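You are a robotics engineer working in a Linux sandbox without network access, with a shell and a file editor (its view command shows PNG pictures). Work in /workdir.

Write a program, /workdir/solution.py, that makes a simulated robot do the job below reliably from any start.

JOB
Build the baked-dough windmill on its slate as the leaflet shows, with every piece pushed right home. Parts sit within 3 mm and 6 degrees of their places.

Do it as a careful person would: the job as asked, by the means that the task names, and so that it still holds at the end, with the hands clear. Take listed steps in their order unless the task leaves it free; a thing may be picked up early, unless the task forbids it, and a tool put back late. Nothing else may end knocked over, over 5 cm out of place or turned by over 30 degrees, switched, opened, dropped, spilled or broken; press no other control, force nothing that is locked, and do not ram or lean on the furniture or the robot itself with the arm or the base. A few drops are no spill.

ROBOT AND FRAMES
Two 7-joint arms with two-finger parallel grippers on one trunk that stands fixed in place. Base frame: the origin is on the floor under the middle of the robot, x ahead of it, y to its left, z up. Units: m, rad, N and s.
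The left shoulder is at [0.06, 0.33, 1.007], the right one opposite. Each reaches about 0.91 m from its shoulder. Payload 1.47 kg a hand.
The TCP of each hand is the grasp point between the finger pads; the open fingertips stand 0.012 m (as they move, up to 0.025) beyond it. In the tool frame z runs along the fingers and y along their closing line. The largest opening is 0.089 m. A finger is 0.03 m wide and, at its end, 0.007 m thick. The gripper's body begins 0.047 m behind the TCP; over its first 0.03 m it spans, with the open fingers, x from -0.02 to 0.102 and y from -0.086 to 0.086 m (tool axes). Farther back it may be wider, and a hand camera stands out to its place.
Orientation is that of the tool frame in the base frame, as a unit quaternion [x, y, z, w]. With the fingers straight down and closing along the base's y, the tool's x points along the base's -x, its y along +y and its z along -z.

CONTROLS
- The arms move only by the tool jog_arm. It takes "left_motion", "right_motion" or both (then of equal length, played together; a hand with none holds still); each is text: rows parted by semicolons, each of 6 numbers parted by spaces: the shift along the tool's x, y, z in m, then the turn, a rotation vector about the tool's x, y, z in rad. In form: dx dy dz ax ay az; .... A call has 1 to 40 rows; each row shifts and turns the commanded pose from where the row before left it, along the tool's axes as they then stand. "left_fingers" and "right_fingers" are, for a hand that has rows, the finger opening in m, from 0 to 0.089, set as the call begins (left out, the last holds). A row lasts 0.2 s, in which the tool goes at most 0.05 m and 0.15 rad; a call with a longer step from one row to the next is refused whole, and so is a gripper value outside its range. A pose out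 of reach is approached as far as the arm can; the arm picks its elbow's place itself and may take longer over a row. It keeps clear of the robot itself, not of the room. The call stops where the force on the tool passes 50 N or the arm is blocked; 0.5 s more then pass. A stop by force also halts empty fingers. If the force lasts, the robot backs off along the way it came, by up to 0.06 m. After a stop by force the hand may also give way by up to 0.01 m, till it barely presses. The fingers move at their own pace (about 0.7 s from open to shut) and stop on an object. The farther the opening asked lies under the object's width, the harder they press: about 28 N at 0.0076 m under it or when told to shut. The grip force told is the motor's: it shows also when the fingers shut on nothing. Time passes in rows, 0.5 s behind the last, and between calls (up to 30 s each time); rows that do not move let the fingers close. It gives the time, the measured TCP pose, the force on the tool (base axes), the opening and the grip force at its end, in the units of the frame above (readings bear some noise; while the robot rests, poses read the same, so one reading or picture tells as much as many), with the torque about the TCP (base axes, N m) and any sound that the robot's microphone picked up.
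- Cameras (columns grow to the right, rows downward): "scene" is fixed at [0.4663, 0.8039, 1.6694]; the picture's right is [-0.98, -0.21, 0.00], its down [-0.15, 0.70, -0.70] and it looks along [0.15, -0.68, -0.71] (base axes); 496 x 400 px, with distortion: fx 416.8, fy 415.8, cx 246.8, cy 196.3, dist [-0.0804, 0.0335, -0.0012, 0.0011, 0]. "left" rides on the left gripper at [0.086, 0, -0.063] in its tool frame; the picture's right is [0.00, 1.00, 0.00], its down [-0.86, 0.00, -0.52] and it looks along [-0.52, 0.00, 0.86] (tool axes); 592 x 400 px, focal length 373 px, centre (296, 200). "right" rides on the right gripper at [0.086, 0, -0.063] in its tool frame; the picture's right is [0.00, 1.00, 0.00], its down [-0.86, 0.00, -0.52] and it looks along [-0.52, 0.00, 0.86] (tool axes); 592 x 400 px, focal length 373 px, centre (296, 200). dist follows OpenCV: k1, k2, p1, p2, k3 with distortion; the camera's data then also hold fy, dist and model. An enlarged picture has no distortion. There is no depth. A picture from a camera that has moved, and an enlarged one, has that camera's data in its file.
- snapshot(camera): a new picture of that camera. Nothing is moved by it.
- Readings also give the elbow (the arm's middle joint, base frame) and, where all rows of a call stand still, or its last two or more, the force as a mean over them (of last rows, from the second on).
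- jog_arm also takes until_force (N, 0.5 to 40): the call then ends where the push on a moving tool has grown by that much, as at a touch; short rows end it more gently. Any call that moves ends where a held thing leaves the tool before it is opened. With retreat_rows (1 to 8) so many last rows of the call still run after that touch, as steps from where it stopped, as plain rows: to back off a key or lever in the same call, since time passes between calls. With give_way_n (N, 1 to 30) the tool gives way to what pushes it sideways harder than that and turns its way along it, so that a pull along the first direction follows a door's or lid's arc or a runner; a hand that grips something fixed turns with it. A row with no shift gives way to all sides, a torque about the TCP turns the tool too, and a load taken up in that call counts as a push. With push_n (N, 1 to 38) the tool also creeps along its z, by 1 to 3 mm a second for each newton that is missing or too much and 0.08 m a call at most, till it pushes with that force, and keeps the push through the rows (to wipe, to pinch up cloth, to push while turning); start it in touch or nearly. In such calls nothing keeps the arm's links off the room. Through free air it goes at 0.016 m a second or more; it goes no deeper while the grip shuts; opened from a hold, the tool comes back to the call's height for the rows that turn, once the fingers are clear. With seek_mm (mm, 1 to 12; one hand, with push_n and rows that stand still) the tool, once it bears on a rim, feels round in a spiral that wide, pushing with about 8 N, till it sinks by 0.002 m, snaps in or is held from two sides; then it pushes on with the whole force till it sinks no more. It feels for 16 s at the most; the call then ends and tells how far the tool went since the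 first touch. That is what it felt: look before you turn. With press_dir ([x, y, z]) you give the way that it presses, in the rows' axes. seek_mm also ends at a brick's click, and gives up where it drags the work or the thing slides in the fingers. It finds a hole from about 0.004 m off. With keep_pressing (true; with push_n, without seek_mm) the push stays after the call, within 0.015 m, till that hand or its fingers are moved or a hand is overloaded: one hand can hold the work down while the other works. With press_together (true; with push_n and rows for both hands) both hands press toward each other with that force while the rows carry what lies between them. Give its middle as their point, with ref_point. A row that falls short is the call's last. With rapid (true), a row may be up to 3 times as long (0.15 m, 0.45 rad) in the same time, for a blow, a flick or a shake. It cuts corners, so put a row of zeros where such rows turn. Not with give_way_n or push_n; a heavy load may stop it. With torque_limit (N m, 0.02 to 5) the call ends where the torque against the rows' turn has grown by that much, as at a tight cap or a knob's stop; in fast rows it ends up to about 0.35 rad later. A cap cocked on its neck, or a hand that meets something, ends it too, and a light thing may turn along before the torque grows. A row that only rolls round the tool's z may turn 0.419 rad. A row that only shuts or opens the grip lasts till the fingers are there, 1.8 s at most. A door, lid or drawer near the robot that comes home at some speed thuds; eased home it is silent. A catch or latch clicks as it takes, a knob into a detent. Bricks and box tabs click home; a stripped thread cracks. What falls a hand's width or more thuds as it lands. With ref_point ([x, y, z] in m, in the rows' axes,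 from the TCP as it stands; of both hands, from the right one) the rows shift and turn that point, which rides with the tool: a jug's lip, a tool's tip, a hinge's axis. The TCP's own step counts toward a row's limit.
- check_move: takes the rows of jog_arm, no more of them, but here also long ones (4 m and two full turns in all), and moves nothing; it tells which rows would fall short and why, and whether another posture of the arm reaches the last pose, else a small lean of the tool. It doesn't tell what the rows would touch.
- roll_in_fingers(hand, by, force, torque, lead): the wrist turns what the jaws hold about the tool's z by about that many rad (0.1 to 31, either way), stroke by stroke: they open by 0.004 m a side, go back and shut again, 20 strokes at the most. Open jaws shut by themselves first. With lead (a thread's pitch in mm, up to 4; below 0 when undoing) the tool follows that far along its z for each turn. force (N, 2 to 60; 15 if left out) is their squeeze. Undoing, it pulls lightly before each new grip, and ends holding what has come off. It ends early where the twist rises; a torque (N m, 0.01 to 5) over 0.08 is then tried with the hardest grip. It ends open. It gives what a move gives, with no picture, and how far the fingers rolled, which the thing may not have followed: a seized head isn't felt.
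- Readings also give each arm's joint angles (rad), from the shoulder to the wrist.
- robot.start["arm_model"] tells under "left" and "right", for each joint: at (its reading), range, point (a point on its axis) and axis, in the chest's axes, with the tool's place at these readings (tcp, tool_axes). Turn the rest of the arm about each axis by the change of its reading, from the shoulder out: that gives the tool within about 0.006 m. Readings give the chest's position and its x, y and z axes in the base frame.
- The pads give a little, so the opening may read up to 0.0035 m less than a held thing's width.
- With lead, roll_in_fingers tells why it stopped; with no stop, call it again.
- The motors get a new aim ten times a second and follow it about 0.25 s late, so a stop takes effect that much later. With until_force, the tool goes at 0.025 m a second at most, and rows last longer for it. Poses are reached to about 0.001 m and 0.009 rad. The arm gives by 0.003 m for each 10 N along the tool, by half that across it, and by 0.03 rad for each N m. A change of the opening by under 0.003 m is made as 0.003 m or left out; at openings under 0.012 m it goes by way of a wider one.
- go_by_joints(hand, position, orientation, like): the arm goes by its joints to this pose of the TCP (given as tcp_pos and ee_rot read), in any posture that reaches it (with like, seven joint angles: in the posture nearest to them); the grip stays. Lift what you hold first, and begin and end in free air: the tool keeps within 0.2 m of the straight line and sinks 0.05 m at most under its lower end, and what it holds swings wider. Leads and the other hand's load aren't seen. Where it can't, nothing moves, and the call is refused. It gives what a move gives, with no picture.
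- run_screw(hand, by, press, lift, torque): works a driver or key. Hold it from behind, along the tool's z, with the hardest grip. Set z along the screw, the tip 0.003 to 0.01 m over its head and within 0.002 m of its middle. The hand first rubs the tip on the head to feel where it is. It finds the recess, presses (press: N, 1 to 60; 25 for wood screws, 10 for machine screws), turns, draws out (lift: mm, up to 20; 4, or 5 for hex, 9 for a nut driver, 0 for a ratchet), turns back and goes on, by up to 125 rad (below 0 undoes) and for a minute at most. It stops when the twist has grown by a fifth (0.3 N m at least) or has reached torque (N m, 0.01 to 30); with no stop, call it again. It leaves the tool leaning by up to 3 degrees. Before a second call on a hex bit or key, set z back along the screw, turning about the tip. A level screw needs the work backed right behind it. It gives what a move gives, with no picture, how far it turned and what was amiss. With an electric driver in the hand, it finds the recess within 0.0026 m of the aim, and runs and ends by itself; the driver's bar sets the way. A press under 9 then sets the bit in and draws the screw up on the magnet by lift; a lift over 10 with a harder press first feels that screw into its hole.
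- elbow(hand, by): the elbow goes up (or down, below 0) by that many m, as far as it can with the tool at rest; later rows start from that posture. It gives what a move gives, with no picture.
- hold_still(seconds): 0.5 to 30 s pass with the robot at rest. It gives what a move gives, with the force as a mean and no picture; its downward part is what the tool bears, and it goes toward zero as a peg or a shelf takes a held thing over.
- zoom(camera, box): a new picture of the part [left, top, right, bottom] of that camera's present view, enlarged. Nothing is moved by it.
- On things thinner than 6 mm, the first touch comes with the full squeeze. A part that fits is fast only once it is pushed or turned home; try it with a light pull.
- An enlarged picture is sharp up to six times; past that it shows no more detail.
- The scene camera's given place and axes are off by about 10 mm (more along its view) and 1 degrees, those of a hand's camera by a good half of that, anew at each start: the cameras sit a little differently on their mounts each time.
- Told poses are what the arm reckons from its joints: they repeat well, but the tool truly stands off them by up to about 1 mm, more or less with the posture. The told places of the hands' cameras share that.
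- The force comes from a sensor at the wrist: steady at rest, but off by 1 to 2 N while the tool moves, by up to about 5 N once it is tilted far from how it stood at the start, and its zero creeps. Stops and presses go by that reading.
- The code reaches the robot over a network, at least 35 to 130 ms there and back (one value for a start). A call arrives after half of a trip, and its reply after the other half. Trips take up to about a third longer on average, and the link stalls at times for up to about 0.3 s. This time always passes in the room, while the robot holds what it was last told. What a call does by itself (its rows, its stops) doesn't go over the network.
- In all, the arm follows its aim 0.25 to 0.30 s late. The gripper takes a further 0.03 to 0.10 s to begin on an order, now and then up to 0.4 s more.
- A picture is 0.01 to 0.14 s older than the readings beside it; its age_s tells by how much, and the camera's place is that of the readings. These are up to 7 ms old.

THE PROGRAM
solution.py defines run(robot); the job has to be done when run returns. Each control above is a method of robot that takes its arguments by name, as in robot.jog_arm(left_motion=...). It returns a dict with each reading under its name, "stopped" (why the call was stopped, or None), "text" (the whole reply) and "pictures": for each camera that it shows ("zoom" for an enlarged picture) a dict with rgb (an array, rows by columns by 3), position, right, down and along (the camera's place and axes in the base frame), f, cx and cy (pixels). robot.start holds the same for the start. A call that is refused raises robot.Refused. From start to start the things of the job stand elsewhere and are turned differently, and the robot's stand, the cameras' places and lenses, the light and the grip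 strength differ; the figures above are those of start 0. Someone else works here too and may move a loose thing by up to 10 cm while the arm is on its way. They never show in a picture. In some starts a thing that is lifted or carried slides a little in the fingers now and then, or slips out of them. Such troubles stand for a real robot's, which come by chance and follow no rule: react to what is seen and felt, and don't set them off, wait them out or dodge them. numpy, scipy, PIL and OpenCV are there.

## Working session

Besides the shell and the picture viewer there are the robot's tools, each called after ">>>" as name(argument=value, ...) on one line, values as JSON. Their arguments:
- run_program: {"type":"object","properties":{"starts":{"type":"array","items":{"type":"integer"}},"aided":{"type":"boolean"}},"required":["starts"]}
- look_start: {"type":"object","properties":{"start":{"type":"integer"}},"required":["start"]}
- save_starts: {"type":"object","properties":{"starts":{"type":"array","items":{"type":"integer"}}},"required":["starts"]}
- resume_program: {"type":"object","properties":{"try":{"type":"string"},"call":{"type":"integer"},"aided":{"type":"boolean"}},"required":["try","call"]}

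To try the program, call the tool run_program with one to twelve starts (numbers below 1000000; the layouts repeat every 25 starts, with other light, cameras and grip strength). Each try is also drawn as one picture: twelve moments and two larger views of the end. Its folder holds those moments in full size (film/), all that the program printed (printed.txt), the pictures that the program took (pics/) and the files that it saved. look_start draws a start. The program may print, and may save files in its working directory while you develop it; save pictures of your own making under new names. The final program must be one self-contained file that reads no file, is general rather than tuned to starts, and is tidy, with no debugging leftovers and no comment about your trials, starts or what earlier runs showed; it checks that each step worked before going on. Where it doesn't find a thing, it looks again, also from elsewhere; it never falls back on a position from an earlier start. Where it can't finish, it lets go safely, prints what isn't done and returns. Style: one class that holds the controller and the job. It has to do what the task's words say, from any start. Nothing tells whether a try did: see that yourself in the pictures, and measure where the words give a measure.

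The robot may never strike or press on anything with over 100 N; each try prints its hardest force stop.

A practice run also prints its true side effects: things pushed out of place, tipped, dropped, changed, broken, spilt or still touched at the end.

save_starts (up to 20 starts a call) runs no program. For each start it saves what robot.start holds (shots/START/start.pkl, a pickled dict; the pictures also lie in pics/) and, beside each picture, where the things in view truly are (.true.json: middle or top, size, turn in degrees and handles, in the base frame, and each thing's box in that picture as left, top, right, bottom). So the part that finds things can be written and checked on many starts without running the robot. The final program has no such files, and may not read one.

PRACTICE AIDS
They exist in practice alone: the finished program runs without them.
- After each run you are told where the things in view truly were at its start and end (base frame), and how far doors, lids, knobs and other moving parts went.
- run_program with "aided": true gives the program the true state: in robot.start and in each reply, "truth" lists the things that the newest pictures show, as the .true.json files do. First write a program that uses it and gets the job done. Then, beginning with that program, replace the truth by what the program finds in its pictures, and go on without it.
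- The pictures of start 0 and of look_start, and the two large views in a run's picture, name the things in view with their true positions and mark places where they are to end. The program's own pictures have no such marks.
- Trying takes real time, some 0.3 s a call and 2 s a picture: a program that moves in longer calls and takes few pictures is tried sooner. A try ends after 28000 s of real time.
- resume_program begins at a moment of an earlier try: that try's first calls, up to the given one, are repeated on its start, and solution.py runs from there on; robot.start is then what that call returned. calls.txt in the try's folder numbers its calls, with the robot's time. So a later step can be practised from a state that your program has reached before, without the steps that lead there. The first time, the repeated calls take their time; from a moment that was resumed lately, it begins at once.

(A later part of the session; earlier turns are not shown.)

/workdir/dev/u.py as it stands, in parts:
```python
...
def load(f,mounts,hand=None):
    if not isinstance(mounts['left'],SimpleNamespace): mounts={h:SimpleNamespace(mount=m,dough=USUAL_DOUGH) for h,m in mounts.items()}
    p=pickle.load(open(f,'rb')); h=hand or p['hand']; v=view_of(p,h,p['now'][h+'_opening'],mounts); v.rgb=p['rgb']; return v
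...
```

```bash
cd /workdir && cat src/e_hunt.py src/f_plan.py
```

```text
# ---------------------------------------------------------------- finding things

# Brightness, red over green and green over blue (logarithms) against the dough of the base, with their spreads.
COLOURS = {'brown': [(-0.15, 0.0, 0.03), (0.5, 0.09, 0.13)], 'gold': [(0.3, -0.28, -0.04), (0.45, 0.08, 0.08)],
           'dark': [(-0.65, -0.06, -0.2), (0.35, 0.13, 0.1)], 'flour': [(0.55, -0.38, -0.28), (0.45, 0.08, 0.11)],
           'slate': [(-0.6, -0.42, -0.38), (0.45, 0.13, 0.15)], 'board': [(0.5, -0.35, -0.25), (0.4, 0.06, 0.07)],
           'wood': [(0.25, -0.17, -0.07), (0.4, 0.09, 0.09)]}
USUAL_DOUGH = np.array([135.0, 80.0, 46.0])
ASPECTS = directions(160).astype(np.float32)
UNKNOWN = 0.4


def tint(rgb, dough):
    red, green, blue = np.moveaxis(np.log((rgb + 5) / (dough + 5)), -1, 0)
    return np.stack([(red + green + blue) / 3, red - green, green - blue], axis=-1)


def colour_match(tints, colour):
    mean, spread = np.array(COLOURS[colour], np.float32)
    return np.exp(-0.25 * (((tints - mean) / spread) ** 2).sum(axis=-1) ** 1.5)


def shadow_of(view, others):
    """The part of a picture that the fingers and other things take up."""
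    mask = np.zeros(view.size[::-1], np.uint8)
    for form, frame, margin in [*view.screens, *others]:
        for body in form.solids:
            points = apply(inv(camera(view)) @ frame, body.corners)
            if margin >= 0 and points[:, 2].min() > 0.01:
                hull = cv2.convexHull(pixels(view, points).round().astype(np.int32))
                cv2.fillConvexPoly(mask, hull, 1)
                cv2.polylines(mask, [hull], True, 1, max(1, round(2 * margin * view.focal / points[:, 2].mean())))
    mask[[0, -1]] = mask[:, [0, -1]] = 1
    return mask > 0


def evidence(view, others, slack):
    """Maps of a picture: edges in eight directions, spread by slack pixels, then the kit's colours."""
    if view.maps is None:
        slopes = [cv2.Sobel(view.image, cv2.CV_32F, *axis) / 8 for axis in ((1, 0), (0, 1))]
        across = np.array([length(-np.sin(a) * slopes[0] + np.cos(a) * slopes[1]) for a in np.arange(8, dtype=np.float32) * np.pi / 8])
        contrast = np.maximum(across - np.roll(across, 4, axis=0), 1e-3) / (view.image.mean(axis=2) + 30)
        tints = tint(view.image, view.lenses[view.hand].dough)
        view.maps = np.array([*(1 / (1 + (0.06 / contrast) ** 2)), *(colour_match(tints, c) for c in COLOURS)], np.float16)
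    maps = view.maps.astype(np.float32)
    disc = cv2.getStructuringElement(cv2.MORPH_ELLIPSE, (2 * round(0.7 * slack) + 1,) * 2)
    for edges in maps[:8]:
        near = cv2.GaussianBlur(cv2.dilate(edges, disc), (0, 0), 0.5 * slack)
        edges[:] = 1.15 * near - 0.4 * cv2.blur(near, (round(5 * slack) + 6,) * 2)
    maps[:, shadow_of(view, others)] = UNKNOWN
    return maps - UNKNOWN


def aspects(form):
    """For each direction of view, a fixed number of the edge points and coloured points that a shape shows."""
    if form.aspects is None:
        rows = []
        for way in ASPECTS:
            eye = form.middle + 0.3 * way
            edge = outline(form, eye)
            face = np.flatnonzero((form.normals @ way > 0.1) & ~hides(form, form.skin, eye))
            edge, face = (index[np.searchsorted(np.cumsum(weights) / weights.sum(), (np.arange(count) + 0.5) / count)] if len(index) else
                          np.zeros(count, int) for index, weights, count in
                          ((edge, length(np.cross(form.along[edge], way)) + 1e-6, 48), (face, form.normals[face] @ way, 16)))
            rows.append((np.vstack([form.points[edge], form.skin[face]]), form.along[edge], [8 + list(COLOURS).index(c) for c in form.colours[face]]))
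        form.aspects = [np.array(part, kind) for part, kind in zip(zip(*rows), (np.float32, np.float32, int))]
    return form.aspects


def looked_up(maps, layers, spots):
    columns, rows = (np.clip(spots[..., k] + 0.5, 0, maps.shape[2 - k] - 1).astype(int) for k in (0, 1))
    return maps[layers, rows, columns]


def likeness(view, maps, form, frames):
    """How much a picture speaks for (above zero) or against a shape at each of many poses."""
    points, along, layers = aspects(form)
    local = (inv(camera(view)) @ frames).astype(np.float32)
    middles = apply(local, form.middle[None].astype(np.float32))[:, 0]
    marks = np.zeros(len(frames))
    shown = np.flatnonzero(in_picture(view, pixels(view, middles), -0.7 * form.radius * view.focal / np.maximum(middles[:, 2:], 0.05)))
    for rows in np.array_split(shown, len(shown) // 4000 + 1):
        which = (-np.einsum('nij,ni->nj', local[rows, :3, :3], middles[rows]) @ ASPECTS.T).argmax(axis=1)
        placed, ways = apply(local[rows], points[which]), along[which] @ local[rows, :3, :3].swapaxes(1, 2)
        ways = ways[..., :2] * placed[:, :48, 2:] - placed[:, :48, :2] * ways[..., 2:]
        slant = np.rint(np.arctan2(ways[..., 1], ways[..., 0]) * np.float32(8 / np.pi)).astype(int) % 8
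        found = looked_up(maps, np.hstack([slant, layers[which]]), pixels(view, placed))
        edges, colours = found[:, :48].mean(axis=1), found[:, 48:].mean(axis=1)
        marks[rows] = 0.4 * edges + 0.2 * colours + 0.4 * np.minimum(edges, colours)
    return marks


def grain(form):
    """The step in which a shape is looked for."""
    return np.clip(form.radius / 8, 2.5 * MM, 6 * MM)


def slack_of(view, place, step):
    return np.clip(0.6 * step * view.focal / length(camera(view)[:3, 3] - place), 1.2, 12)


def unlike(kind, frames, count, apart):
    """The first few poses of which no two put the piece in nearly the same place."""
    kept, probes = [], kind.form.middle + kind.form.radius * np.vstack([0 * X, X, Y, Z]) * 0.7
    for _ in range(count):
        if len(frames):
            kept.append(frames[0])
            gaps = length(apply(frames, probes)[:, None] - apply(frames[0] @ kind.alike, probes)).max(axis=2).min(axis=1)
            frames = frames[gaps > apart]
    return np.array(kept)


def search(views, kind, frames, spread, others):
    """The poses, best first with their marks, that grow out of many guesses when they are laid on the pictures."""
    form, step, spread = kind.form, grain(kind.form), np.asarray(spread)
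    for share, count in ((1, 40), (0.5, 16), (0.25, 6)):
        place = frames[:, :3, 3].mean(axis=0)
        marks = sum(likeness(view, evidence(view, others, slack_of(view, place, share * step)), form, frames) for view in views)
        best = unlike(kind, frames[np.argsort(-marks)[:3000]], count, step * 1.5)
        jitter = RANDOM.normal(size=(len(best), 60, 6)) * np.minimum(spread, 0.5 * share * step / np.array([1, 1, 1, *[form.radius] * 3]))
        frames = np.vstack([best, *nudged(best[:, None], apply(best, form.middle[None]), jitter)])
    reach = max(2.5, 0.6 * max(slack_of(view, best[0, :3, 3], step) for view in views))
    fits = [refine(views, form, frame, np.minimum(spread, [3 * MM] * 3 + [0.15] * 3), (reach, 0.7 * reach, 2, 1.5), others) for frame in best]
    return sorted(((colouring(views, form, frame, others) * mark, frame) for frame, mark, _ in fits), key=lambda fit: -fit[0])


def colours_seen(view, form, frame, others):
    """The picture's colours on the skin of a shape, and the colours that it has there."""
    points = apply(frame, form.skin)
    seen = (unit(camera(view)[:3, 3] - points) * (form.normals @ frame[:3, :3].T)).sum(axis=1) > 0.3
    seen[seen] = unhidden(view, points[seen], [*view.screens, *others, (form, frame, -0.05 * MM)])
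    spots = pixels(view, apply(inv(camera(view)), points[seen]))
    return sampled(view.image, spots) if len(spots) else np.zeros((0, 3)), form.colours[seen]


def colouring(views, form, frame, others):
    """How well the colours fit (0 to 1)."""
    marks = [[0]]
    for view in views:
        rgb, colours = colours_seen(view, form, frame, others)
        marks += [colour_match(tint(rgb[colours == c], view.lenses[view.hand].dough), c) for c in set(colours)]
    return min(1, np.concatenate(marks).mean() / 0.6)


def headings(kind, stance):
    """A stance turned every way about the vertical, as finely as the search needs."""
    folds = max(1, np.sum(kind.alike[:, :3, :3] @ stance[2, :3] @ stance[2, :3] > 0.999))
    count = int(np.ceil(2 * np.pi / folds * length(apply(stance, kind.form.corners - kind.form.middle)[:, :2]).max() / (1.3 * grain(kind.form))))
    return spin(Z, np.arange(count) * 360 / folds / count) @ stance


def lying(views, kind, turns, spots, ground, others):
    """Poses of a piece, in given turns, resting at those spots where the pictures show its colour."""
    form, step = kind.form, grain(kind.form)
    names, counts = np.unique(form.colours, return_counts=True)
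    layers = [8 + list(COLOURS).index(name) for name in names[counts > 0.2 * counts.sum()]]
    lifts = -apply(turns, form.corners - form.middle)[..., 2].min(axis=1)
    middles, marks = np.column_stack([spots, ground(spots) + np.median(lifts)]), 0
    for view in views:
        slack = slack_of(view, middles.mean(axis=0), step)
        maps = evidence(view, others, slack)
        near = cv2.dilate(cv2.blur(maps[layers].max(axis=0), (round(2 * slack),) * 2), np.ones((round(5 * slack),) * 2, np.uint8))
        near[[0, -1]] = near[:, [0, -1]] = 0
        marks = marks + looked_up(near[None], 0, pixels(view, apply(inv(camera(view)), middles)))
    spots = spots[np.argsort(-marks)[:max(1, min(np.sum(marks > 0.1), 250000 // len(turns)))]]
    frames = np.repeat((turns @ pose(-form.middle))[:, None], len(spots), axis=1)
    for row in frames:
        feet = apply(row[0], form.feet)
        feet = feet[np.argsort(feet[:, 2])[:max(4, min(24, np.sum(feet[:, 2] < feet[:, 2].min() + 13 * MM)))]]
        row[:, :3, 3] += np.column_stack([spots, (ground(spots[:, None] + feet[:, :2]) - feet[:, 2]).max(axis=1)])
    return frames.reshape(-1, 4, 4)


def spots_within(low, high, step):
    return np.stack(np.meshgrid(*(np.arange(a, b, step) for a, b in zip(low, high)), indexing='ij'), axis=-1)


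def find_board(views, around, top):
    """The pale board under everything: its shape and pose."""
    spots = spots_within(around - [0.4, 0.6], around + [0.3, 0.6], MM)
    pale = seen = 0
    for view in views:
        where = pixels(view, apply(inv(camera(view)), np.insert(spots, 2, top, axis=-1)))
        clear = in_picture(view, where) & (sampled(np.float32(shadow_of(view, [])), where)[..., 0] < 0.5)
        pale = pale + clear * colour_match(tint(sampled(view.image, where), view.lenses[view.hand].dough), 'board')
        seen = seen + clear
    mask = cv2.morphologyEx(np.uint8(pale > 0.35 * seen), cv2.MORPH_OPEN, np.ones((5, 5), np.uint8))
    _, labels, stats, _ = cv2.connectedComponentsWithStats(mask)
    patches = 1 + np.flatnonzero(stats[1:, cv2.CC_STAT_AREA] > 0.1 * stats[1:, cv2.CC_STAT_AREA].max())
    centre, size, angle = cv2.minAreaRect(np.float32(spots[np.isin(labels, patches)] / MM))
    return shape([block(*size, (-12, 0), 'board')], spacing=6), pose([*np.multiply(centre, MM), top], Z * angle * DEG)


# ---------------------------------------------------------------- grasps and paths

SPHERE = directions(500)
PLAY = 9
BACK_OFF = at_mm(0, 0, -70)


def holds(kind):
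    """The ways to hold a piece: tool poses in its frame, the widths between the pads, costs, and groups that point alike."""
    if kind.holds is None:
        rows, heads = [], []
        for grip, angle in product(kind.grips, range(0, 360, 15)):
            low, high = grip.corners.min(axis=0), grip.corners.max(axis=0)
            closing, width = np.eye(3)[grip.axis], (high - low)[grip.axis]
            forward_axis = apply(spin(closing, angle), np.roll(closing, 1))
            frame = grip.turn @ framed((low + high) / 2, np.cross(closing, forward_axis), closing, forward_axis)
            lines = [[0] if c else np.linspace(a, b, int((b - a) / MM) + 1) for a, b, c in zip(low, high, closing)]
            face = apply(inv(frame) @ grip.turn, np.stack(np.meshgrid(*lines), axis=-1).reshape(-1, 3))[:, ::2]
            x, y, z = apply(inv(frame), kind.form.cloud).T
            middle = apply(inv(frame), kind.form.middle)[::2]
            for side in np.array([0, -4, 4, -8, 8, -11, 11, -15, 15]) * MM:
                under = face[np.abs(face[:, 0] - side) < 13 * MM]
                if len(under) < 8:
                    continue
                wider = (np.abs(x - side) < 16.5 * MM) & (np.abs(np.abs(y) - width / 2 - 11 * MM) < 10 * MM)
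                deepest = min(z[wider].min(initial=1) - 1.3 * MM, z[np.abs(x - side) < 28 * MM].min() + 50 * MM,
                              under[:, 1].max() - 1.2 * MM, under[:, 1].min() + 24 * MM)
                for end in deepest - np.array([0, 1.5, 3, 4.5, 6.5, 9, 12, 15]) * MM:
                    patch = under[under[:, 1] < end - MM]
                    if len(patch) >= 6 and end - patch[:, 1].min() > 4.9 * MM:
                        cost = (grip.cost + 0.6 * np.log(max(1, 14 * MM / (end - patch[:, 1].min()))) + 0.4 * np.log(max(1, 6 * MM / length(patch.std(axis=0))))
                                + abs(patch[:, 0].mean() - side) / 0.04 + length(patch.mean(axis=0) - middle) / 0.12)
                        rows += [(len(heads) + flip, side * (1 - 2 * flip), end - tip(width), width, cost) for flip in (0, 1)]
            heads += [frame @ pose(-Z * 0.018) @ spin(Z, turn) for turn in (0, 180)]
        group, side, depth, widths, costs = np.array(rows).T
        group, heads = group.astype(int), np.array(heads)
        tools = heads[group] @ pose(np.column_stack([side, 0 * side, depth + 0.018]))
        kind.holds = SimpleNamespace(tools=tools, widths=widths, costs=costs, group=group, heads=heads)
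    return kind.holds


def openings(width):
    """The openings (mm) between which the fingers go on a thing of some width."""
    narrow = round(width / MM)
    return min(89, narrow + PLAY), narrow


def nearness(form, frame, cloud, within=0.03):
    """The least gap between a shape at a pose and a cloud of points."""
    points = apply(inv(frame), cloud)
    points = points[np.all((points > form.corners.min(axis=0) - within) & (points < form.corners.max(axis=0) + within), axis=1)]
    return min(gap_to(body, points).min(initial=within) for body in form.solids)


def effort(arm, tools):
    """How awkward tool poses are for an arm; endless where it cannot reach them."""
    angles, room = posture(arm, tools)
    costs = (np.clip(1 - room / 0.03, 0, 1) + 2 * np.maximum(np.abs(angles[:, 6]) - 2.3, 0) + 0.05 * np.abs(angles[:, 6])
             + 0.2 * np.abs(angles[:, 4]) + np.maximum(0.6 - angles[:, 5], 0) + 2 * np.maximum(angles[:, 3] - 2.4, 0))
    inboard = tools[:, 1, 3] * np.sign(arm.shoulder[1]) < -0.22
    return np.where(at_ease(arm, angles, tools) & (room > 0.006) & (np.abs(angles[:, 6]) < 2.8) & ~inboard, costs, np.inf)


def straight(start, end, stride=0.035):
    """The poses of a straight move, one for each row."""
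    turn = turn_of(inv(start) @ end)
    count = max(1, int(np.ceil(max(length((end - start)[:3, 3]) / stride, length(turn) / 0.12))))
    shares = np.arange(1, count + 1)[:, None] / count
    return pose(shares * (end - start)[:3, 3]) @ start @ pose(turn=shares * turn)


def swing(arm, start, end):
    """The poses on the way that the joints take evenly, kept from sagging."""
    (first, last), _ = posture(arm, np.array([start, end]))
    count = int(np.abs(last - first).max() / 0.1) + 2
    path = forward(arm, first + np.linspace(0, 1, count)[1:, None] * (last - first))[0]
    path[:, 2, 3] = np.maximum(path[:, 2, 3], min(start[2, 3], end[2, 3]))
    path[-1] = end
    return np.vstack([straight(a, b, 0.045) for a, b in zip([start, *path], path)])


def postures_along(arm, angles, path):
    """The postures that an arm takes on a path, or None where it would not keep up."""
    rows = []
    for goal in path:
        angles = follow(arm, follow(arm, angles, goal[None]), goal[None])
        rows.append(angles[0])
    return np.array(rows) if at_ease(arm, np.array(rows), path)[len(rows) // 8:].all() else None


def viewpoints(target, way, distance):
    """Tool poses whose camera looks at a target from about one way; how far each is off that way, and its roll."""
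    ways = np.vstack([way, SPHERE[SPHERE @ way > np.cos(45 * DEG)]])
    right = unit(np.cross(ways, X + 2 * Z))
    cameras = np.array([framed(target - distance * w, r, np.cross(w, r), w) for w, r in zip(ways, right)])
    rolls = np.arange(-180, 180, 15)
    tools = (cameras[:, None] @ spin(Z, rolls) @ inv(CAMERA)).reshape(-1, 4, 4)
    return tools, np.repeat(np.arccos(np.clip(ways @ way, -1, 1)), len(rolls)), np.tile(np.radians(rolls), len(ways))


def slanting(heading, degrees):
    """A direction that leans from straight down toward a heading."""
    return apply(spin(Z, heading) @ spin(Y, -degrees), -Z)


def nearest_alike(kind, frame, wanted):
    """Of the poses in which a piece looks the same, the one that is turned most like a wanted one."""
    frames = frame @ kind.alike
    return frames[np.einsum('nij,ij->n', frames[:, :3, :3], wanted[:3, :3]).argmax()]


def offset(kind, frame, wanted):
    """How far (m) and by what angle a piece is off a wanted pose."""
    frame = nearest_alike(kind, frame, wanted)
    angle = length(turn_of(inv(wanted) @ frame)) if len(kind.alike) < 24 else np.arccos(min(1, frame[:3, 2] @ wanted[:3, 2]))
    return length(apply(frame, kind.form.middle) - apply(wanted, kind.form.middle)), angle
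```

```bash
cd /workdir && cat dev/u.py dev/calib.py dev/t3.py dev/ctl.py dev/e6.py
```

```text
import sys,pickle,time; sys.path.insert(0,'dev')
from sol import *
def load(f,mounts,hand=None):
    if not isinstance(mounts['left'],SimpleNamespace): mounts={h:SimpleNamespace(mount=m,dough=USUAL_DOUGH) for h,m in mounts.items()}
    p=pickle.load(open(f,'rb')); h=hand or p['hand']; v=view_of(p,h,p['now'][h+'_opening'],mounts); v.rgb=p['rgb']; return v
def draw(v,items,scale=2,crop=None,gamma=0.75):
    im=cv2.resize((255*(v.rgb/255.)**gamma).astype(np.uint8),None,fx=scale,fy=scale,interpolation=cv2.INTER_CUBIC); allp=[]
    for form,frame,others in items:
        s=sighting(v,form,frame,others)
        if not len(s.points): continue
        uv=pixels(v,apply(inv(camera(v))@frame,s.points)); allp.append(uv)
        for u in uv: cv2.circle(im,tuple(np.round(((u+.5)*scale-.5)*16).astype(int)),12,(0,255,255),-1,cv2.LINE_AA,4)
    if crop and allp:
        c=(np.vstack(allp).min(0)+np.vstack(allp).max(0))/2*scale; im=cv2.getRectSubPix(im,crop,tuple(map(float,c)))
    elif crop: im=np.zeros((crop[1],crop[0],3),np.uint8)
    return im
def sheet(ims,cols,name='dev/v.png'):
    ims=list(ims)+[np.zeros_like(ims[0])]*(-len(ims)%cols)
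    cv2.imwrite(name,np.vstack([np.hstack(ims[i:i+cols]) for i in range(0,len(ims),cols)])[...,::-1])
STARTS=[0,1,2,4,7,8,9,12,18,19,21,23]
def truth(st): return pickle.load(open(f'runs/011_start{st}/truth.pkl','rb'))
def basepose(st):
    b=[t for t in truth(st) if t['name']=='windmill base'][0]; return pose(np.array(b['centre'])+[0,0,.011],[0,0,b['yaw']*DEG])
import os
MO=pickle.load(open('dev/mounts.pkl','rb')); BB=pickle.load(open('dev/bases.pkl','rb'))
def views_of(st,cal=True):
    M={h:SimpleNamespace(mount=m,dough=USUAL_DOUGH) for h,m in MO[st].items()}; return [load(f'runs/011_start{st}/{n}_{h}{i}.pkl',M) for n in (('sur','cal') if cal else ('sur',)) for h in M for i in range(3)]
NAMES={'little flour sack':'flour sack','large tower storey':'large storey','medium tower storey':'medium storey','small tower storey':'small storey','dark windmill roof':'roof','windmill base':'base','square axle':'axle','hub ring':'hub cap','dark sail cross-arm':'dark sail','slotted drying block':'rack'}
from u import *
import os
K=kit()
def edges(p):
    return [[(-15+p[0],p[5],-5),(-15+p[0],p[5],-25)],[(-11,p[5]+p[1],-1.2),(11,p[5]+p[1],-1.2)],[(15,2.6,-1.3+p[2]),(15,6,-1.3+p[2])],[(15.6,6.5+p[3],-4),(15.6,6.5+p[3],-12)]]
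def fs(view,p):
    inner, end = view.opening / 2, tip(view.opening)
    rows = np.array([(*sample,k,s) for s in (-1, 1) for k,ab in enumerate(edges(p)) for sample in along_edge(*((np.array(ab) * MM + [0, inner, end]) * [1, s, 1]), .5*MM)])
    rows=rows[in_picture(view,pixels(view,apply(inv(CAMERA@view.mounts[view.hand]),rows[:,:3])),10)]
    return SimpleNamespace(view=view,points=rows[:,:3],along=rows[:,3:6],k=rows[:,6],s=rows[:,7])
def calibrate(views,B0,Z_,p,sched):
    h=views[0].hand; M=views[0].mounts; base=K['base'].form; B=B0
    x=np.zeros(12+6*len(views)); x[:3]=M[h][:3,3]; x[3:6]=turn_of(M[h])
    for reaches,F_on in sched:
        S=[sighting(v,base,B,[(fingers(round(v.opening,4)),v.tool,5*MM)]) for v in views]
        F=[fs(v,p) for v in (views if F_on==1 else Z_)]
        def placing(x):
            m=inv(pose(x[:3],x[3:6])); b=nudged(B0,B0[:3,3],x[6:12])
            return [m@inv(v.told@pose(e[:3],e[3:]))@b for v,e in zip(views,x[12:].reshape(-1,6))]+[m@inv(CAMERA)]*len(F)
        spread=np.concatenate([[8*MM]*3,[15e-3]*3,[10*MM,10*MM,ZS,1e-3,1e-3,.05],np.tile([.4*MM]*3+[1e-3]*3,len(views))])
        x,C=adjust(S+(F if F_on else []),placing,spread,reaches,x); M[h]=pose(x[:3],x[3:6]); B=nudged(B0,B0[:3,3],x[6:12])
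    fr=placing(x)
    return B,agreement(S,fr[:len(S)])[0],agreement(F,fr[len(S):])[0],np.sqrt(np.diag(C))[:6]*1000
ZS=.3*MM
data={}
for st in STARTS:
    M={'left':np.eye(4),'right':np.eye(4)}
    for h in M:
        data[st,h]=(M,[load(f'runs/011_start{st}/cal_{h}{i}.pkl',M) for i in range(3)],[load(f'runs/011_start{st}/fin_{h}{i}.pkl',M) for i in range(2)])
p=np.array([.4,-.25,.5,.7,0,0]); base_only={}
for (st,h),(M,V,Z_) in data.items():
    B,a,f,sd=calibrate(V,basepose(st),Z_,p,(((24,16,12,8,6),0),((5,3,2,2),0),((2,1.5),0))); base_only[st,h]=M[h].copy()

BB={}
for (st,h),(M,V,Z_) in data.items():
    B,a,f,sd=calibrate(V,basepose(st),Z_,p,(((6,4,3),0),((8,6,4,3),1),((2,1.5),1))); BB[st,h]=B
pickle.dump({st:data[st,'left'][0] for st in STARTS},open('dev/mounts.pkl','wb')); pickle.dump(BB,open('dev/bases.pkl','wb'))
from u import *
K=kit(); ims=[]
ORDER=['gallery deck','dark sail','roof','large storey','medium storey','small storey','light sail','door wall','two-window wall','one-window wall','one-window wall','picket fence','picket fence','wheat sheaf','axle','hub cap','flour sack','flour sack','finial','doorstep']
FLAT=[5*MM,5*MM,.7*MM,.01,.01,.3]; FREE=[5*MM,5*MM,2*MM,.2,.2,.3]
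for st in map(int,sys.argv[1:]):
    V=views_of(st); B=BB[st,'left']; t0=time.time()
    for h in ('left','right'): 
        v=[v for v in V[6:] if v.hand==h][1]; rgb,c=colours_seen(v,K['base'].form,B,[]); v.lenses[h].dough=np.median(rgb[c=='brown'],0)
    V=V[:6]+[V[7],V[10]]
    bf,bp=find_board(V,B[:2,3],.752); tops=[(bf,bp,-.3*MM),(K['base'].form,B,1*MM)]
    def ground(spots):
        h=np.full(spots.shape[:-1],.74)
        for f,P,_ in tops: h=np.where(np.all(np.abs((spots-P[:2,3])@P[:2,:2])<f.corners.max(0)[:2]-3*MM,axis=-1),np.maximum(h,P[2,3]),h)
        return h
    c=apply(bp,bf.corners)[:,:2]; lo,hi=c.min(0)-[.04,.08],c.max(0)+[.02,.08]
    print(st,'board',((c.min(0)-B[:2,3])*1000).round(),((c.max(0)-B[:2,3])*1000).round(),round(time.time()-t0,1))
    k=K['rack']; sp=spots_within(lo,hi,6*MM).reshape(-1,2); sp=sp[ground(sp)==.752]
    F=lying(V,k,headings(k,np.eye(4)),sp,lambda s:np.full(s.shape[:-1],.752),tops); r=search(V,k,F,FLAT,tops); R=r[0][1]; tops.append((k.form,R,-.3*MM))
    print('  rack',len(F),[round(float(m),2) for m,_ in r[:3]],((R-B)[:3,3]*1000).round(),round(time.time()-t0,1))
    found=[]; TR=truth(st); line=''
    for n in ORDER:
        k=K[n]; t=time.time(); oth=tops+[(K[m].form,P,1*MM) for m,P in found]
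        sp=spots_within(lo,hi,grain(k.form)).reshape(-1,2); sp=sp[ground(sp)<.77]; onr=ground(sp)>.76
        S=stances(k.form,k.alike) if n=='doorstep' else [upright(X)] if n=='axle' else [np.eye(4)]
        turns=np.vstack([headings(k,s) for s in S]); F=[]
        if 'wall' not in n and 'fence' not in n: F.append(lying(V,k,turns,sp[~onr],ground,oth))
        if k.sunk is not None: G=lying(V,k,headings(k,np.eye(4)),sp[onr],ground,oth); G[:,2,3]=R[2,3]-k.sunk*MM; F.append(G)
        F=np.vstack(F); r=search(V,k,F,FREE if n=='doorstep' else FLAT,oth); m,P=r[0]; found.append((n,P)); mid=apply(P,k.form.middle)
        tr=[(length(mid-x['centre']),x) for x in TR if NAMES.get(x['name'],x['name'])==n]; e=min(tr,key=lambda a:a[0]) if tr else None
        other=[m2 for m2,Q in r[1:] if length((Q-P)[:3,3])>.012]
        line+=f"{n[:9]} {m:.2f}/{other[0] if other else 0:.2f} {'e%.0f'%(e[0]*1000) if e else '?'}"+(f" tilt {np.degrees(np.arccos(P[2,2])):.0f}/{e[1]['tilt']}" if n=='doorstep' and e else '')+f" {time.time()-t:.0f}s; "
    print('  ',line,round(time.time()-t0),flush=True)
    pickle.dump((bp,bf.corners,R,found),open(f'dev/found{st}.pkl','wb'))

import pickle
CAM=CAMERA
def apart(a,b): return length((a-b)[:3,3]),length(turn_of(inv(a)@b))
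def outward(p,az,tilt):
    az,tilt=np.radians([az,tilt]); o=np.array([np.cos(az),np.sin(az),0])
    z=-Z*np.cos(tilt)+o*np.sin(tilt); x=o*np.cos(tilt)+Z*np.sin(tilt)
    return framed(p,x,np.cross(z,x),z)
def tip(o): return 0.012+np.sqrt(.055**2-(.035465-(.0887-o)/2)**2)-.042039
class Ctl:
    def __init__(s,robot):
        s.r=robot; s.now=robot.start
        s.arms={h:arm_model(robot.start,h) for h in ('left','right')} if 'arm_model' in robot.start else {h:arm_model(ST,h) for h in ('left','right')}
        s.cmd={h:s.tool(h) for h in s.arms}
    def tool(s,h): return pose(s.now[h+'_tcp_pos'],Rotation.from_quat(s.now[h+'_ee_rot']).as_rotvec())
    def jog(s,h,path,fingers=None,rest=1,log=None,**kw):
        rows=[]; at=s.cmd[h]
        for T in path:
            d,a=apart(at,T); n=max(1,int(np.ceil(max(d/kw.get('_step',0.045),a/0.14)))); rv=turn_of(inv(at)@T); p0=at.copy()
            for i in range(1,n+1):
                nx=shifted(p0@pose(turn=rv*i/n),(T[:3,3]-p0[:3,3])*i/n)
                D=inv(at)@nx; rows.append([*D[:3,3],*turn_of(D)]); at=nx
        kw.pop('_step',0)
        rows+=[[0]*6]*rest
        while rows:
            a={h+'_motion':';'.join(' '.join('%.6f'%v for v in r) for r in rows[:40])}; rows=rows[40:]
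            if fingers is not None: a[h+'_fingers']=fingers
            s.now=s.r.jog_arm(**a,**kw)
        s.cmd[h]=at
        e=miss(s.tool(h)[None],at[None])[0]
        if s.now['stopped'] or 'push_n' in kw or np.linalg.norm(e[:3])>0.004: s.cmd[h]=s.tool(h)
        extra=[l for l in s.now['text'].split('\n') if not l.startswith(('left_','right_','chest','time_s','left joints','right joints'))]
        if log is not None or extra: print(log,'t',s.now['time_s'],s.now[h+'_tcp_pos'],'err',(e*1000).round(1),'F',s.now[h+'_force'],'o',s.now[h+'_opening'],s.now[h+'_finger_force'],extra)
        return s.now
    def go(s,h,T,**kw):
        arm=s.arms[h]; q0=np.array(s.now[h+'_joint angles']); q1,room=posture(arm,T[None])
        if not at_ease(arm,q1,T[None])[0]: print('NOT AT EASE',h,T[:3,3],q1.round(2),room); return False
        n=max(2,int(np.abs(q1[0]-q0).max()/0.125)); u=np.linspace(0,1,n+1)[1:,None]
        path=forward(arm,q0+u*(q1[0]-q0))[0]
        lo=np.minimum(s.tool(h)[2,3],T[2,3]); path[:,2,3]=np.maximum(path[:,2,3],lo)
        s.jog(h,list(path[:-1])+[T],**kw); return True
    def reset(s,h,T):
        q=posture(s.arms[h],T[None])[0][0]
        s.now=s.r.go_by_joints(hand=h,position=T[:3,3].tolist(),orientation=Rotation.from_matrix(T[:3,:3]).as_quat().tolist(),like=q.tolist()); s.cmd[h]=T
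    def settle(s,h,T,log=None):
        for i in range(3):
            e=miss(s.tool(h)[None],T[None])[0]
            if np.linalg.norm(e[:3])<0.0002 and np.linalg.norm(e[3:])<0.003: break
            s.jog(h,[T@inv(s.tool(h))@s.cmd[h]],rest=2,log=log)
    def pic(s,h,name,pt=None,size=None):
        if pt is None: p=s.r.snapshot(camera=h)['pictures'][h]
        else:
            c=apply(inv(s.tool(h)@CAM),pt); u=296+373.3*c[0]/c[2]; v=200+373.3*c[1]/c[2]
            hh=max(34,min(200,373.3*size/c[2]/2)); w=hh*1.48; u=np.clip(u,w,592-w); v=np.clip(v,hh,400-hh)
            p=s.r.zoom(camera=h,box=[int(u-w),int(v-hh),int(u+w),int(v+hh)])['pictures']['zoom']
        p['now']={k:v for k,v in s.now.items() if k not in('pictures','arm_model')}; p['hand']=h
        pickle.dump(p,open(name+'.pkl','wb')); return p
    def truth(s,*names):
        for t in s.r.snapshot(camera='scene').get('truth',[]):
            if t['name'] in names: print('   truth',t['name'],t['centre'],t['yaw'],t['tilt'])
def camat(target,az,lean,dist,roll=0):
    T=outward([0,0,0],az,31.07+lean)@CAM@spin(Z,roll); T[:3,3]=np.array(target)-T[:3,2]*dist
    return T@inv(CAM)
def viewpose(c,h,target,d,dist):
    d=unit(np.array(d,float)); best=None; q0=np.array(c.now[h+'_joint angles'])
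    for roll in range(0,360,15):
        x=unit(np.cross(d,Z)); T=framed(np.array(target)-d*dist,x,np.cross(d,x),d)@spin(Z,roll)@inv(CAM)
        q,room=posture(c.arms[h],T[None]); pts=apply(T,gripper(89).corners)
        if at_ease(c.arms[h],q,T[None])[0] and room[0]>0.02 and pts[:,2].min()>0.86 and pts[:,0].max()<0.72:
            k=np.abs(q[0]-q0).sum()
            if best is None or k<best[0]: best=(k,T)
def run(robot):
    c=Ctl(robot)
    park={'left':outward([0.36,0.50,1.08],25,20),'right':outward([0.36,-0.50,1.08],-25,20)}
    c.reset('left',park['left']); c.reset('right',park['right'])
    things={'left':[('door',(.422,.365,.792),.075),('two',(.474,.365,.792),.08),('one',(.578,.365,.792),.07),('fence',(.474,.255,.783),.06),('sack',(.479,.139,.773),.06),('step',(.39,.434,.764),.045),('sheaf',(.578,.228,.795),.09),('finial',(.578,.284,.778),.05),('cap',(.4125,.167,.757),.04),('dsail',(.675,.315,.757),.15),('rack',(.5,.31,.766),.3),('base',(.61,.02,.774),.3)],
      'right':[('deck',(.55,-.2,.765),.13),('large',(.542,-.336,.772),.09),('medium',(.425,-.345,.772),.08),('small',(.425,-.252,.772),.075),('roof',(.441,-.129,.776),.1),('axle',(.41,-.023,.76),.09),('lsail',(.675,-.265,.757),.15)]}
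    for h,s in (('left',1),('right',-1)):
        for k,d in enumerate(([0.02,0,-1],[1,0.0,-0.9],[0.4,-s,-0.9],[0.5,s,-0.9])):
            for n,p,size in things[h]:
                T=viewpose(c,h,p,d,0.3)
                if T is None: print('no',n,k); continue
                c.go(h,T,rest=2); c.pic(h,f'{n}_{k}',np.array(p),size)
        c.go(h,park[h])
```

View /workdir/start0/pics/000_scene.png

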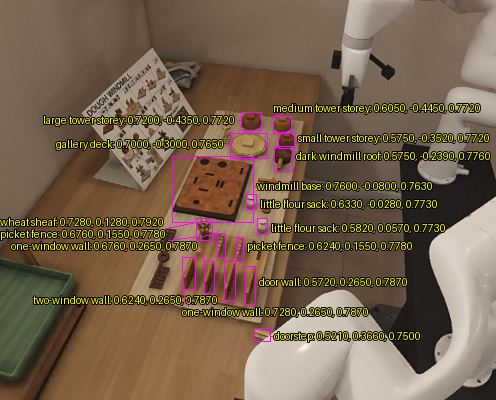

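```bash
cd /workdir && cat dev/e2.py; ls runs; ls runs/011_start1 shots/1 shots/1/pics; python - <<'E'
import pickle
s=pickle.load(open('shots/1/start.pkl','rb'))
print(s.keys())
print({k:(list(v.keys())) for k,v in s['pictures'].items()})
print(s['arm_model']['left'])
E
```

```text
def run(robot):
    import time; t0=time.time()
    c=Ctl(robot)
    B=np.array([t for t in robot.start['truth'] if t['name']=='windmill base'][0]['centre'])+[0,0,0.011]
    pickle.dump(robot.start['truth'],open('truth.pkl','wb'))
    park={'left':outward([0.36,0.50,1.08],25,20),'right':outward([0.36,-0.50,1.08],-25,20)}
    c.reset('left',park['left']); c.reset('right',park['right'])
    for h,sg in (('left',1),('right',-1)):
        arm=c.arms[h]; az=np.degrees(np.arctan2(B[1]-0.33*sg,B[0]-0.06))
        if h=='left':
            c.go(h,camat([0.64,0.03,0.774],0,5,0.45)); c.pic(h,'wide')
        cands=[]
        for roll in (0,-75,75):
            for lean,da in ((0,0),(10,0),(20,0),(30,0),(40,0)):
                T=camat(B,az,lean,0.31,roll)
                q,room=posture(arm,T[None])
                if at_ease(arm,q,T[None])[0] and room[0]>0.02: cands.append((q[0,6],T)); break
        for i,(_,T) in enumerate(sorted(cands,key=lambda a:a[0])):
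            c.go(h,T); c.pic(h,f'cal_{h}{i}')
        spots=[(0.0,0.33),(-0.19,0.36),(-0.19,0.08)] if h=='left' else [(0.0,-0.28),(-0.17,-0.34),(-0.19,-0.08)]
        for i,(dx,dy) in enumerate(spots):
            for lean in (0,-15,10,-30):
                T=camat(B+[dx,dy,-0.02],0,lean,0.33); q,room=posture(arm,T[None])
                if at_ease(arm,q,T[None])[0]: break
            c.go(h,T); c.pic(h,f'sur_{h}{i}')
            if i==1:
                for k,b in enumerate(([30,262,230,397],[400,262,592,392])):
                    p=robot.zoom(camera=h,box=b)['pictures']['zoom']; p['now']={k:v for k,v in c.now.items() if k!='pictures'}; p['hand']=h; pickle.dump(p,open(f'fin_{h}{k}.pkl','wb'))
        if h=='left': c.go(h,park[h])
    print('real',time.time()-t0)
002_start1
004_start1
005_start1
006_start1
007_start1
008_start1
009_start1
010_start1
011_start0
011_start1
011_start12
011_start18
011_start19
011_start2
011_start21
011_start23
011_start4
011_start7
011_start8
011_start9
012_start1
012_start26
012_start51
013_start1
013_start101
013_start26
013_start51
013_start76
014_start1
014_start17
014_start7
015_start17
015_start7
016_start1
runs/011_start1:
cal_left0.pkl
cal_left1.pkl
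cal_left2.pkl
cal_right0.pkl
cal_right1.pkl
cal_right2.pkl
calls.txt
film
film.png
fin_left0.pkl
fin_left1.pkl
fin_right0.pkl
fin_right1.pkl
pics
printed.txt
solution.py
sur_left0.pkl
sur_left1.pkl
sur_left2.pkl
sur_right0.pkl
sur_right1.pkl
sur_right2.pkl
truth.pkl
wide.pkl

shots/1:
pics
start.pkl

shots/1/pics:
000_left.json
000_left.png
000_left.true.json
000_right.json
000_right.png
000_right.true.json
000_scene.json
000_scene.png
000_scene.true.json
dict_keys(['stopped', 'text', 'time_s', 'left_tcp_pos', 'left_ee_rot', 'left_force', 'left_moment', 'left_opening', 'left_finger_force', 'left_joint angles', 'left_elbow', 'right_tcp_pos', 'right_ee_rot', 'right_force', 'right_moment', 'right_opening', 'right_finger_force', 'right_joint angles', 'right_elbow', 'chest position', 'chest axes', 'pictures', 'arm_model'])
{'scene': ['position', 'right', 'down', 'along', 'f', 'cx', 'cy', 'fy', 'dist', 'model', 'age_s', 'rgb'], 'right': ['position', 'right', 'down', 'along', 'f', 'cx', 'cy', 'age_s', 'rgb'], 'left': ['position', 'right', 'down', 'along', 'f', 'cx', 'cy', 'age_s', 'rgb']}
{'at': [1.46695, -0.65171, -0.83619, 2.09352, -0.46635, 1.52646, -2.36824], 'range': [[-3.05433, 3.05433], [-2.02458, 2.05949], [-3.05433, 3.05433], [-0.05236, 3.15905], [-3.05433, 3.05433], [-1.65806, 3.10669], [-3.05433, 3.05433]], 'point': [[0.06, 0.33, 0.0], [0.06, 0.33, 0.0], [0.0416, 0.5068, 0.2329], [0.0832, 0.483, 0.2543], [0.3559, 0.2683, 0.3081], [0.3559, 0.2683, 0.3081], [0.4105, 0.2155, 0.2111]], 'axis': [[0.0, 0.0, -1.0], [0.9946, 0.1036, 0.0], [0.0628, -0.6033, -0.7951], [0.6056, 0.6563, -0.4501], [-0.7187, 0.6938, 0.0447], [0.6945, 0.7195, -0.0011], [0.001, 0.0006, 1.0]], 'slides': [False, False, False, False, False, False, False], 'tcp': [0.4103, 0.2154, 0.0613], 'tool_axes': [[-1.0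, -0.0056, 0.001], [-0.0056, 1.0, -0.0006], [-0.001, -0.0006, -1.0]]}
```

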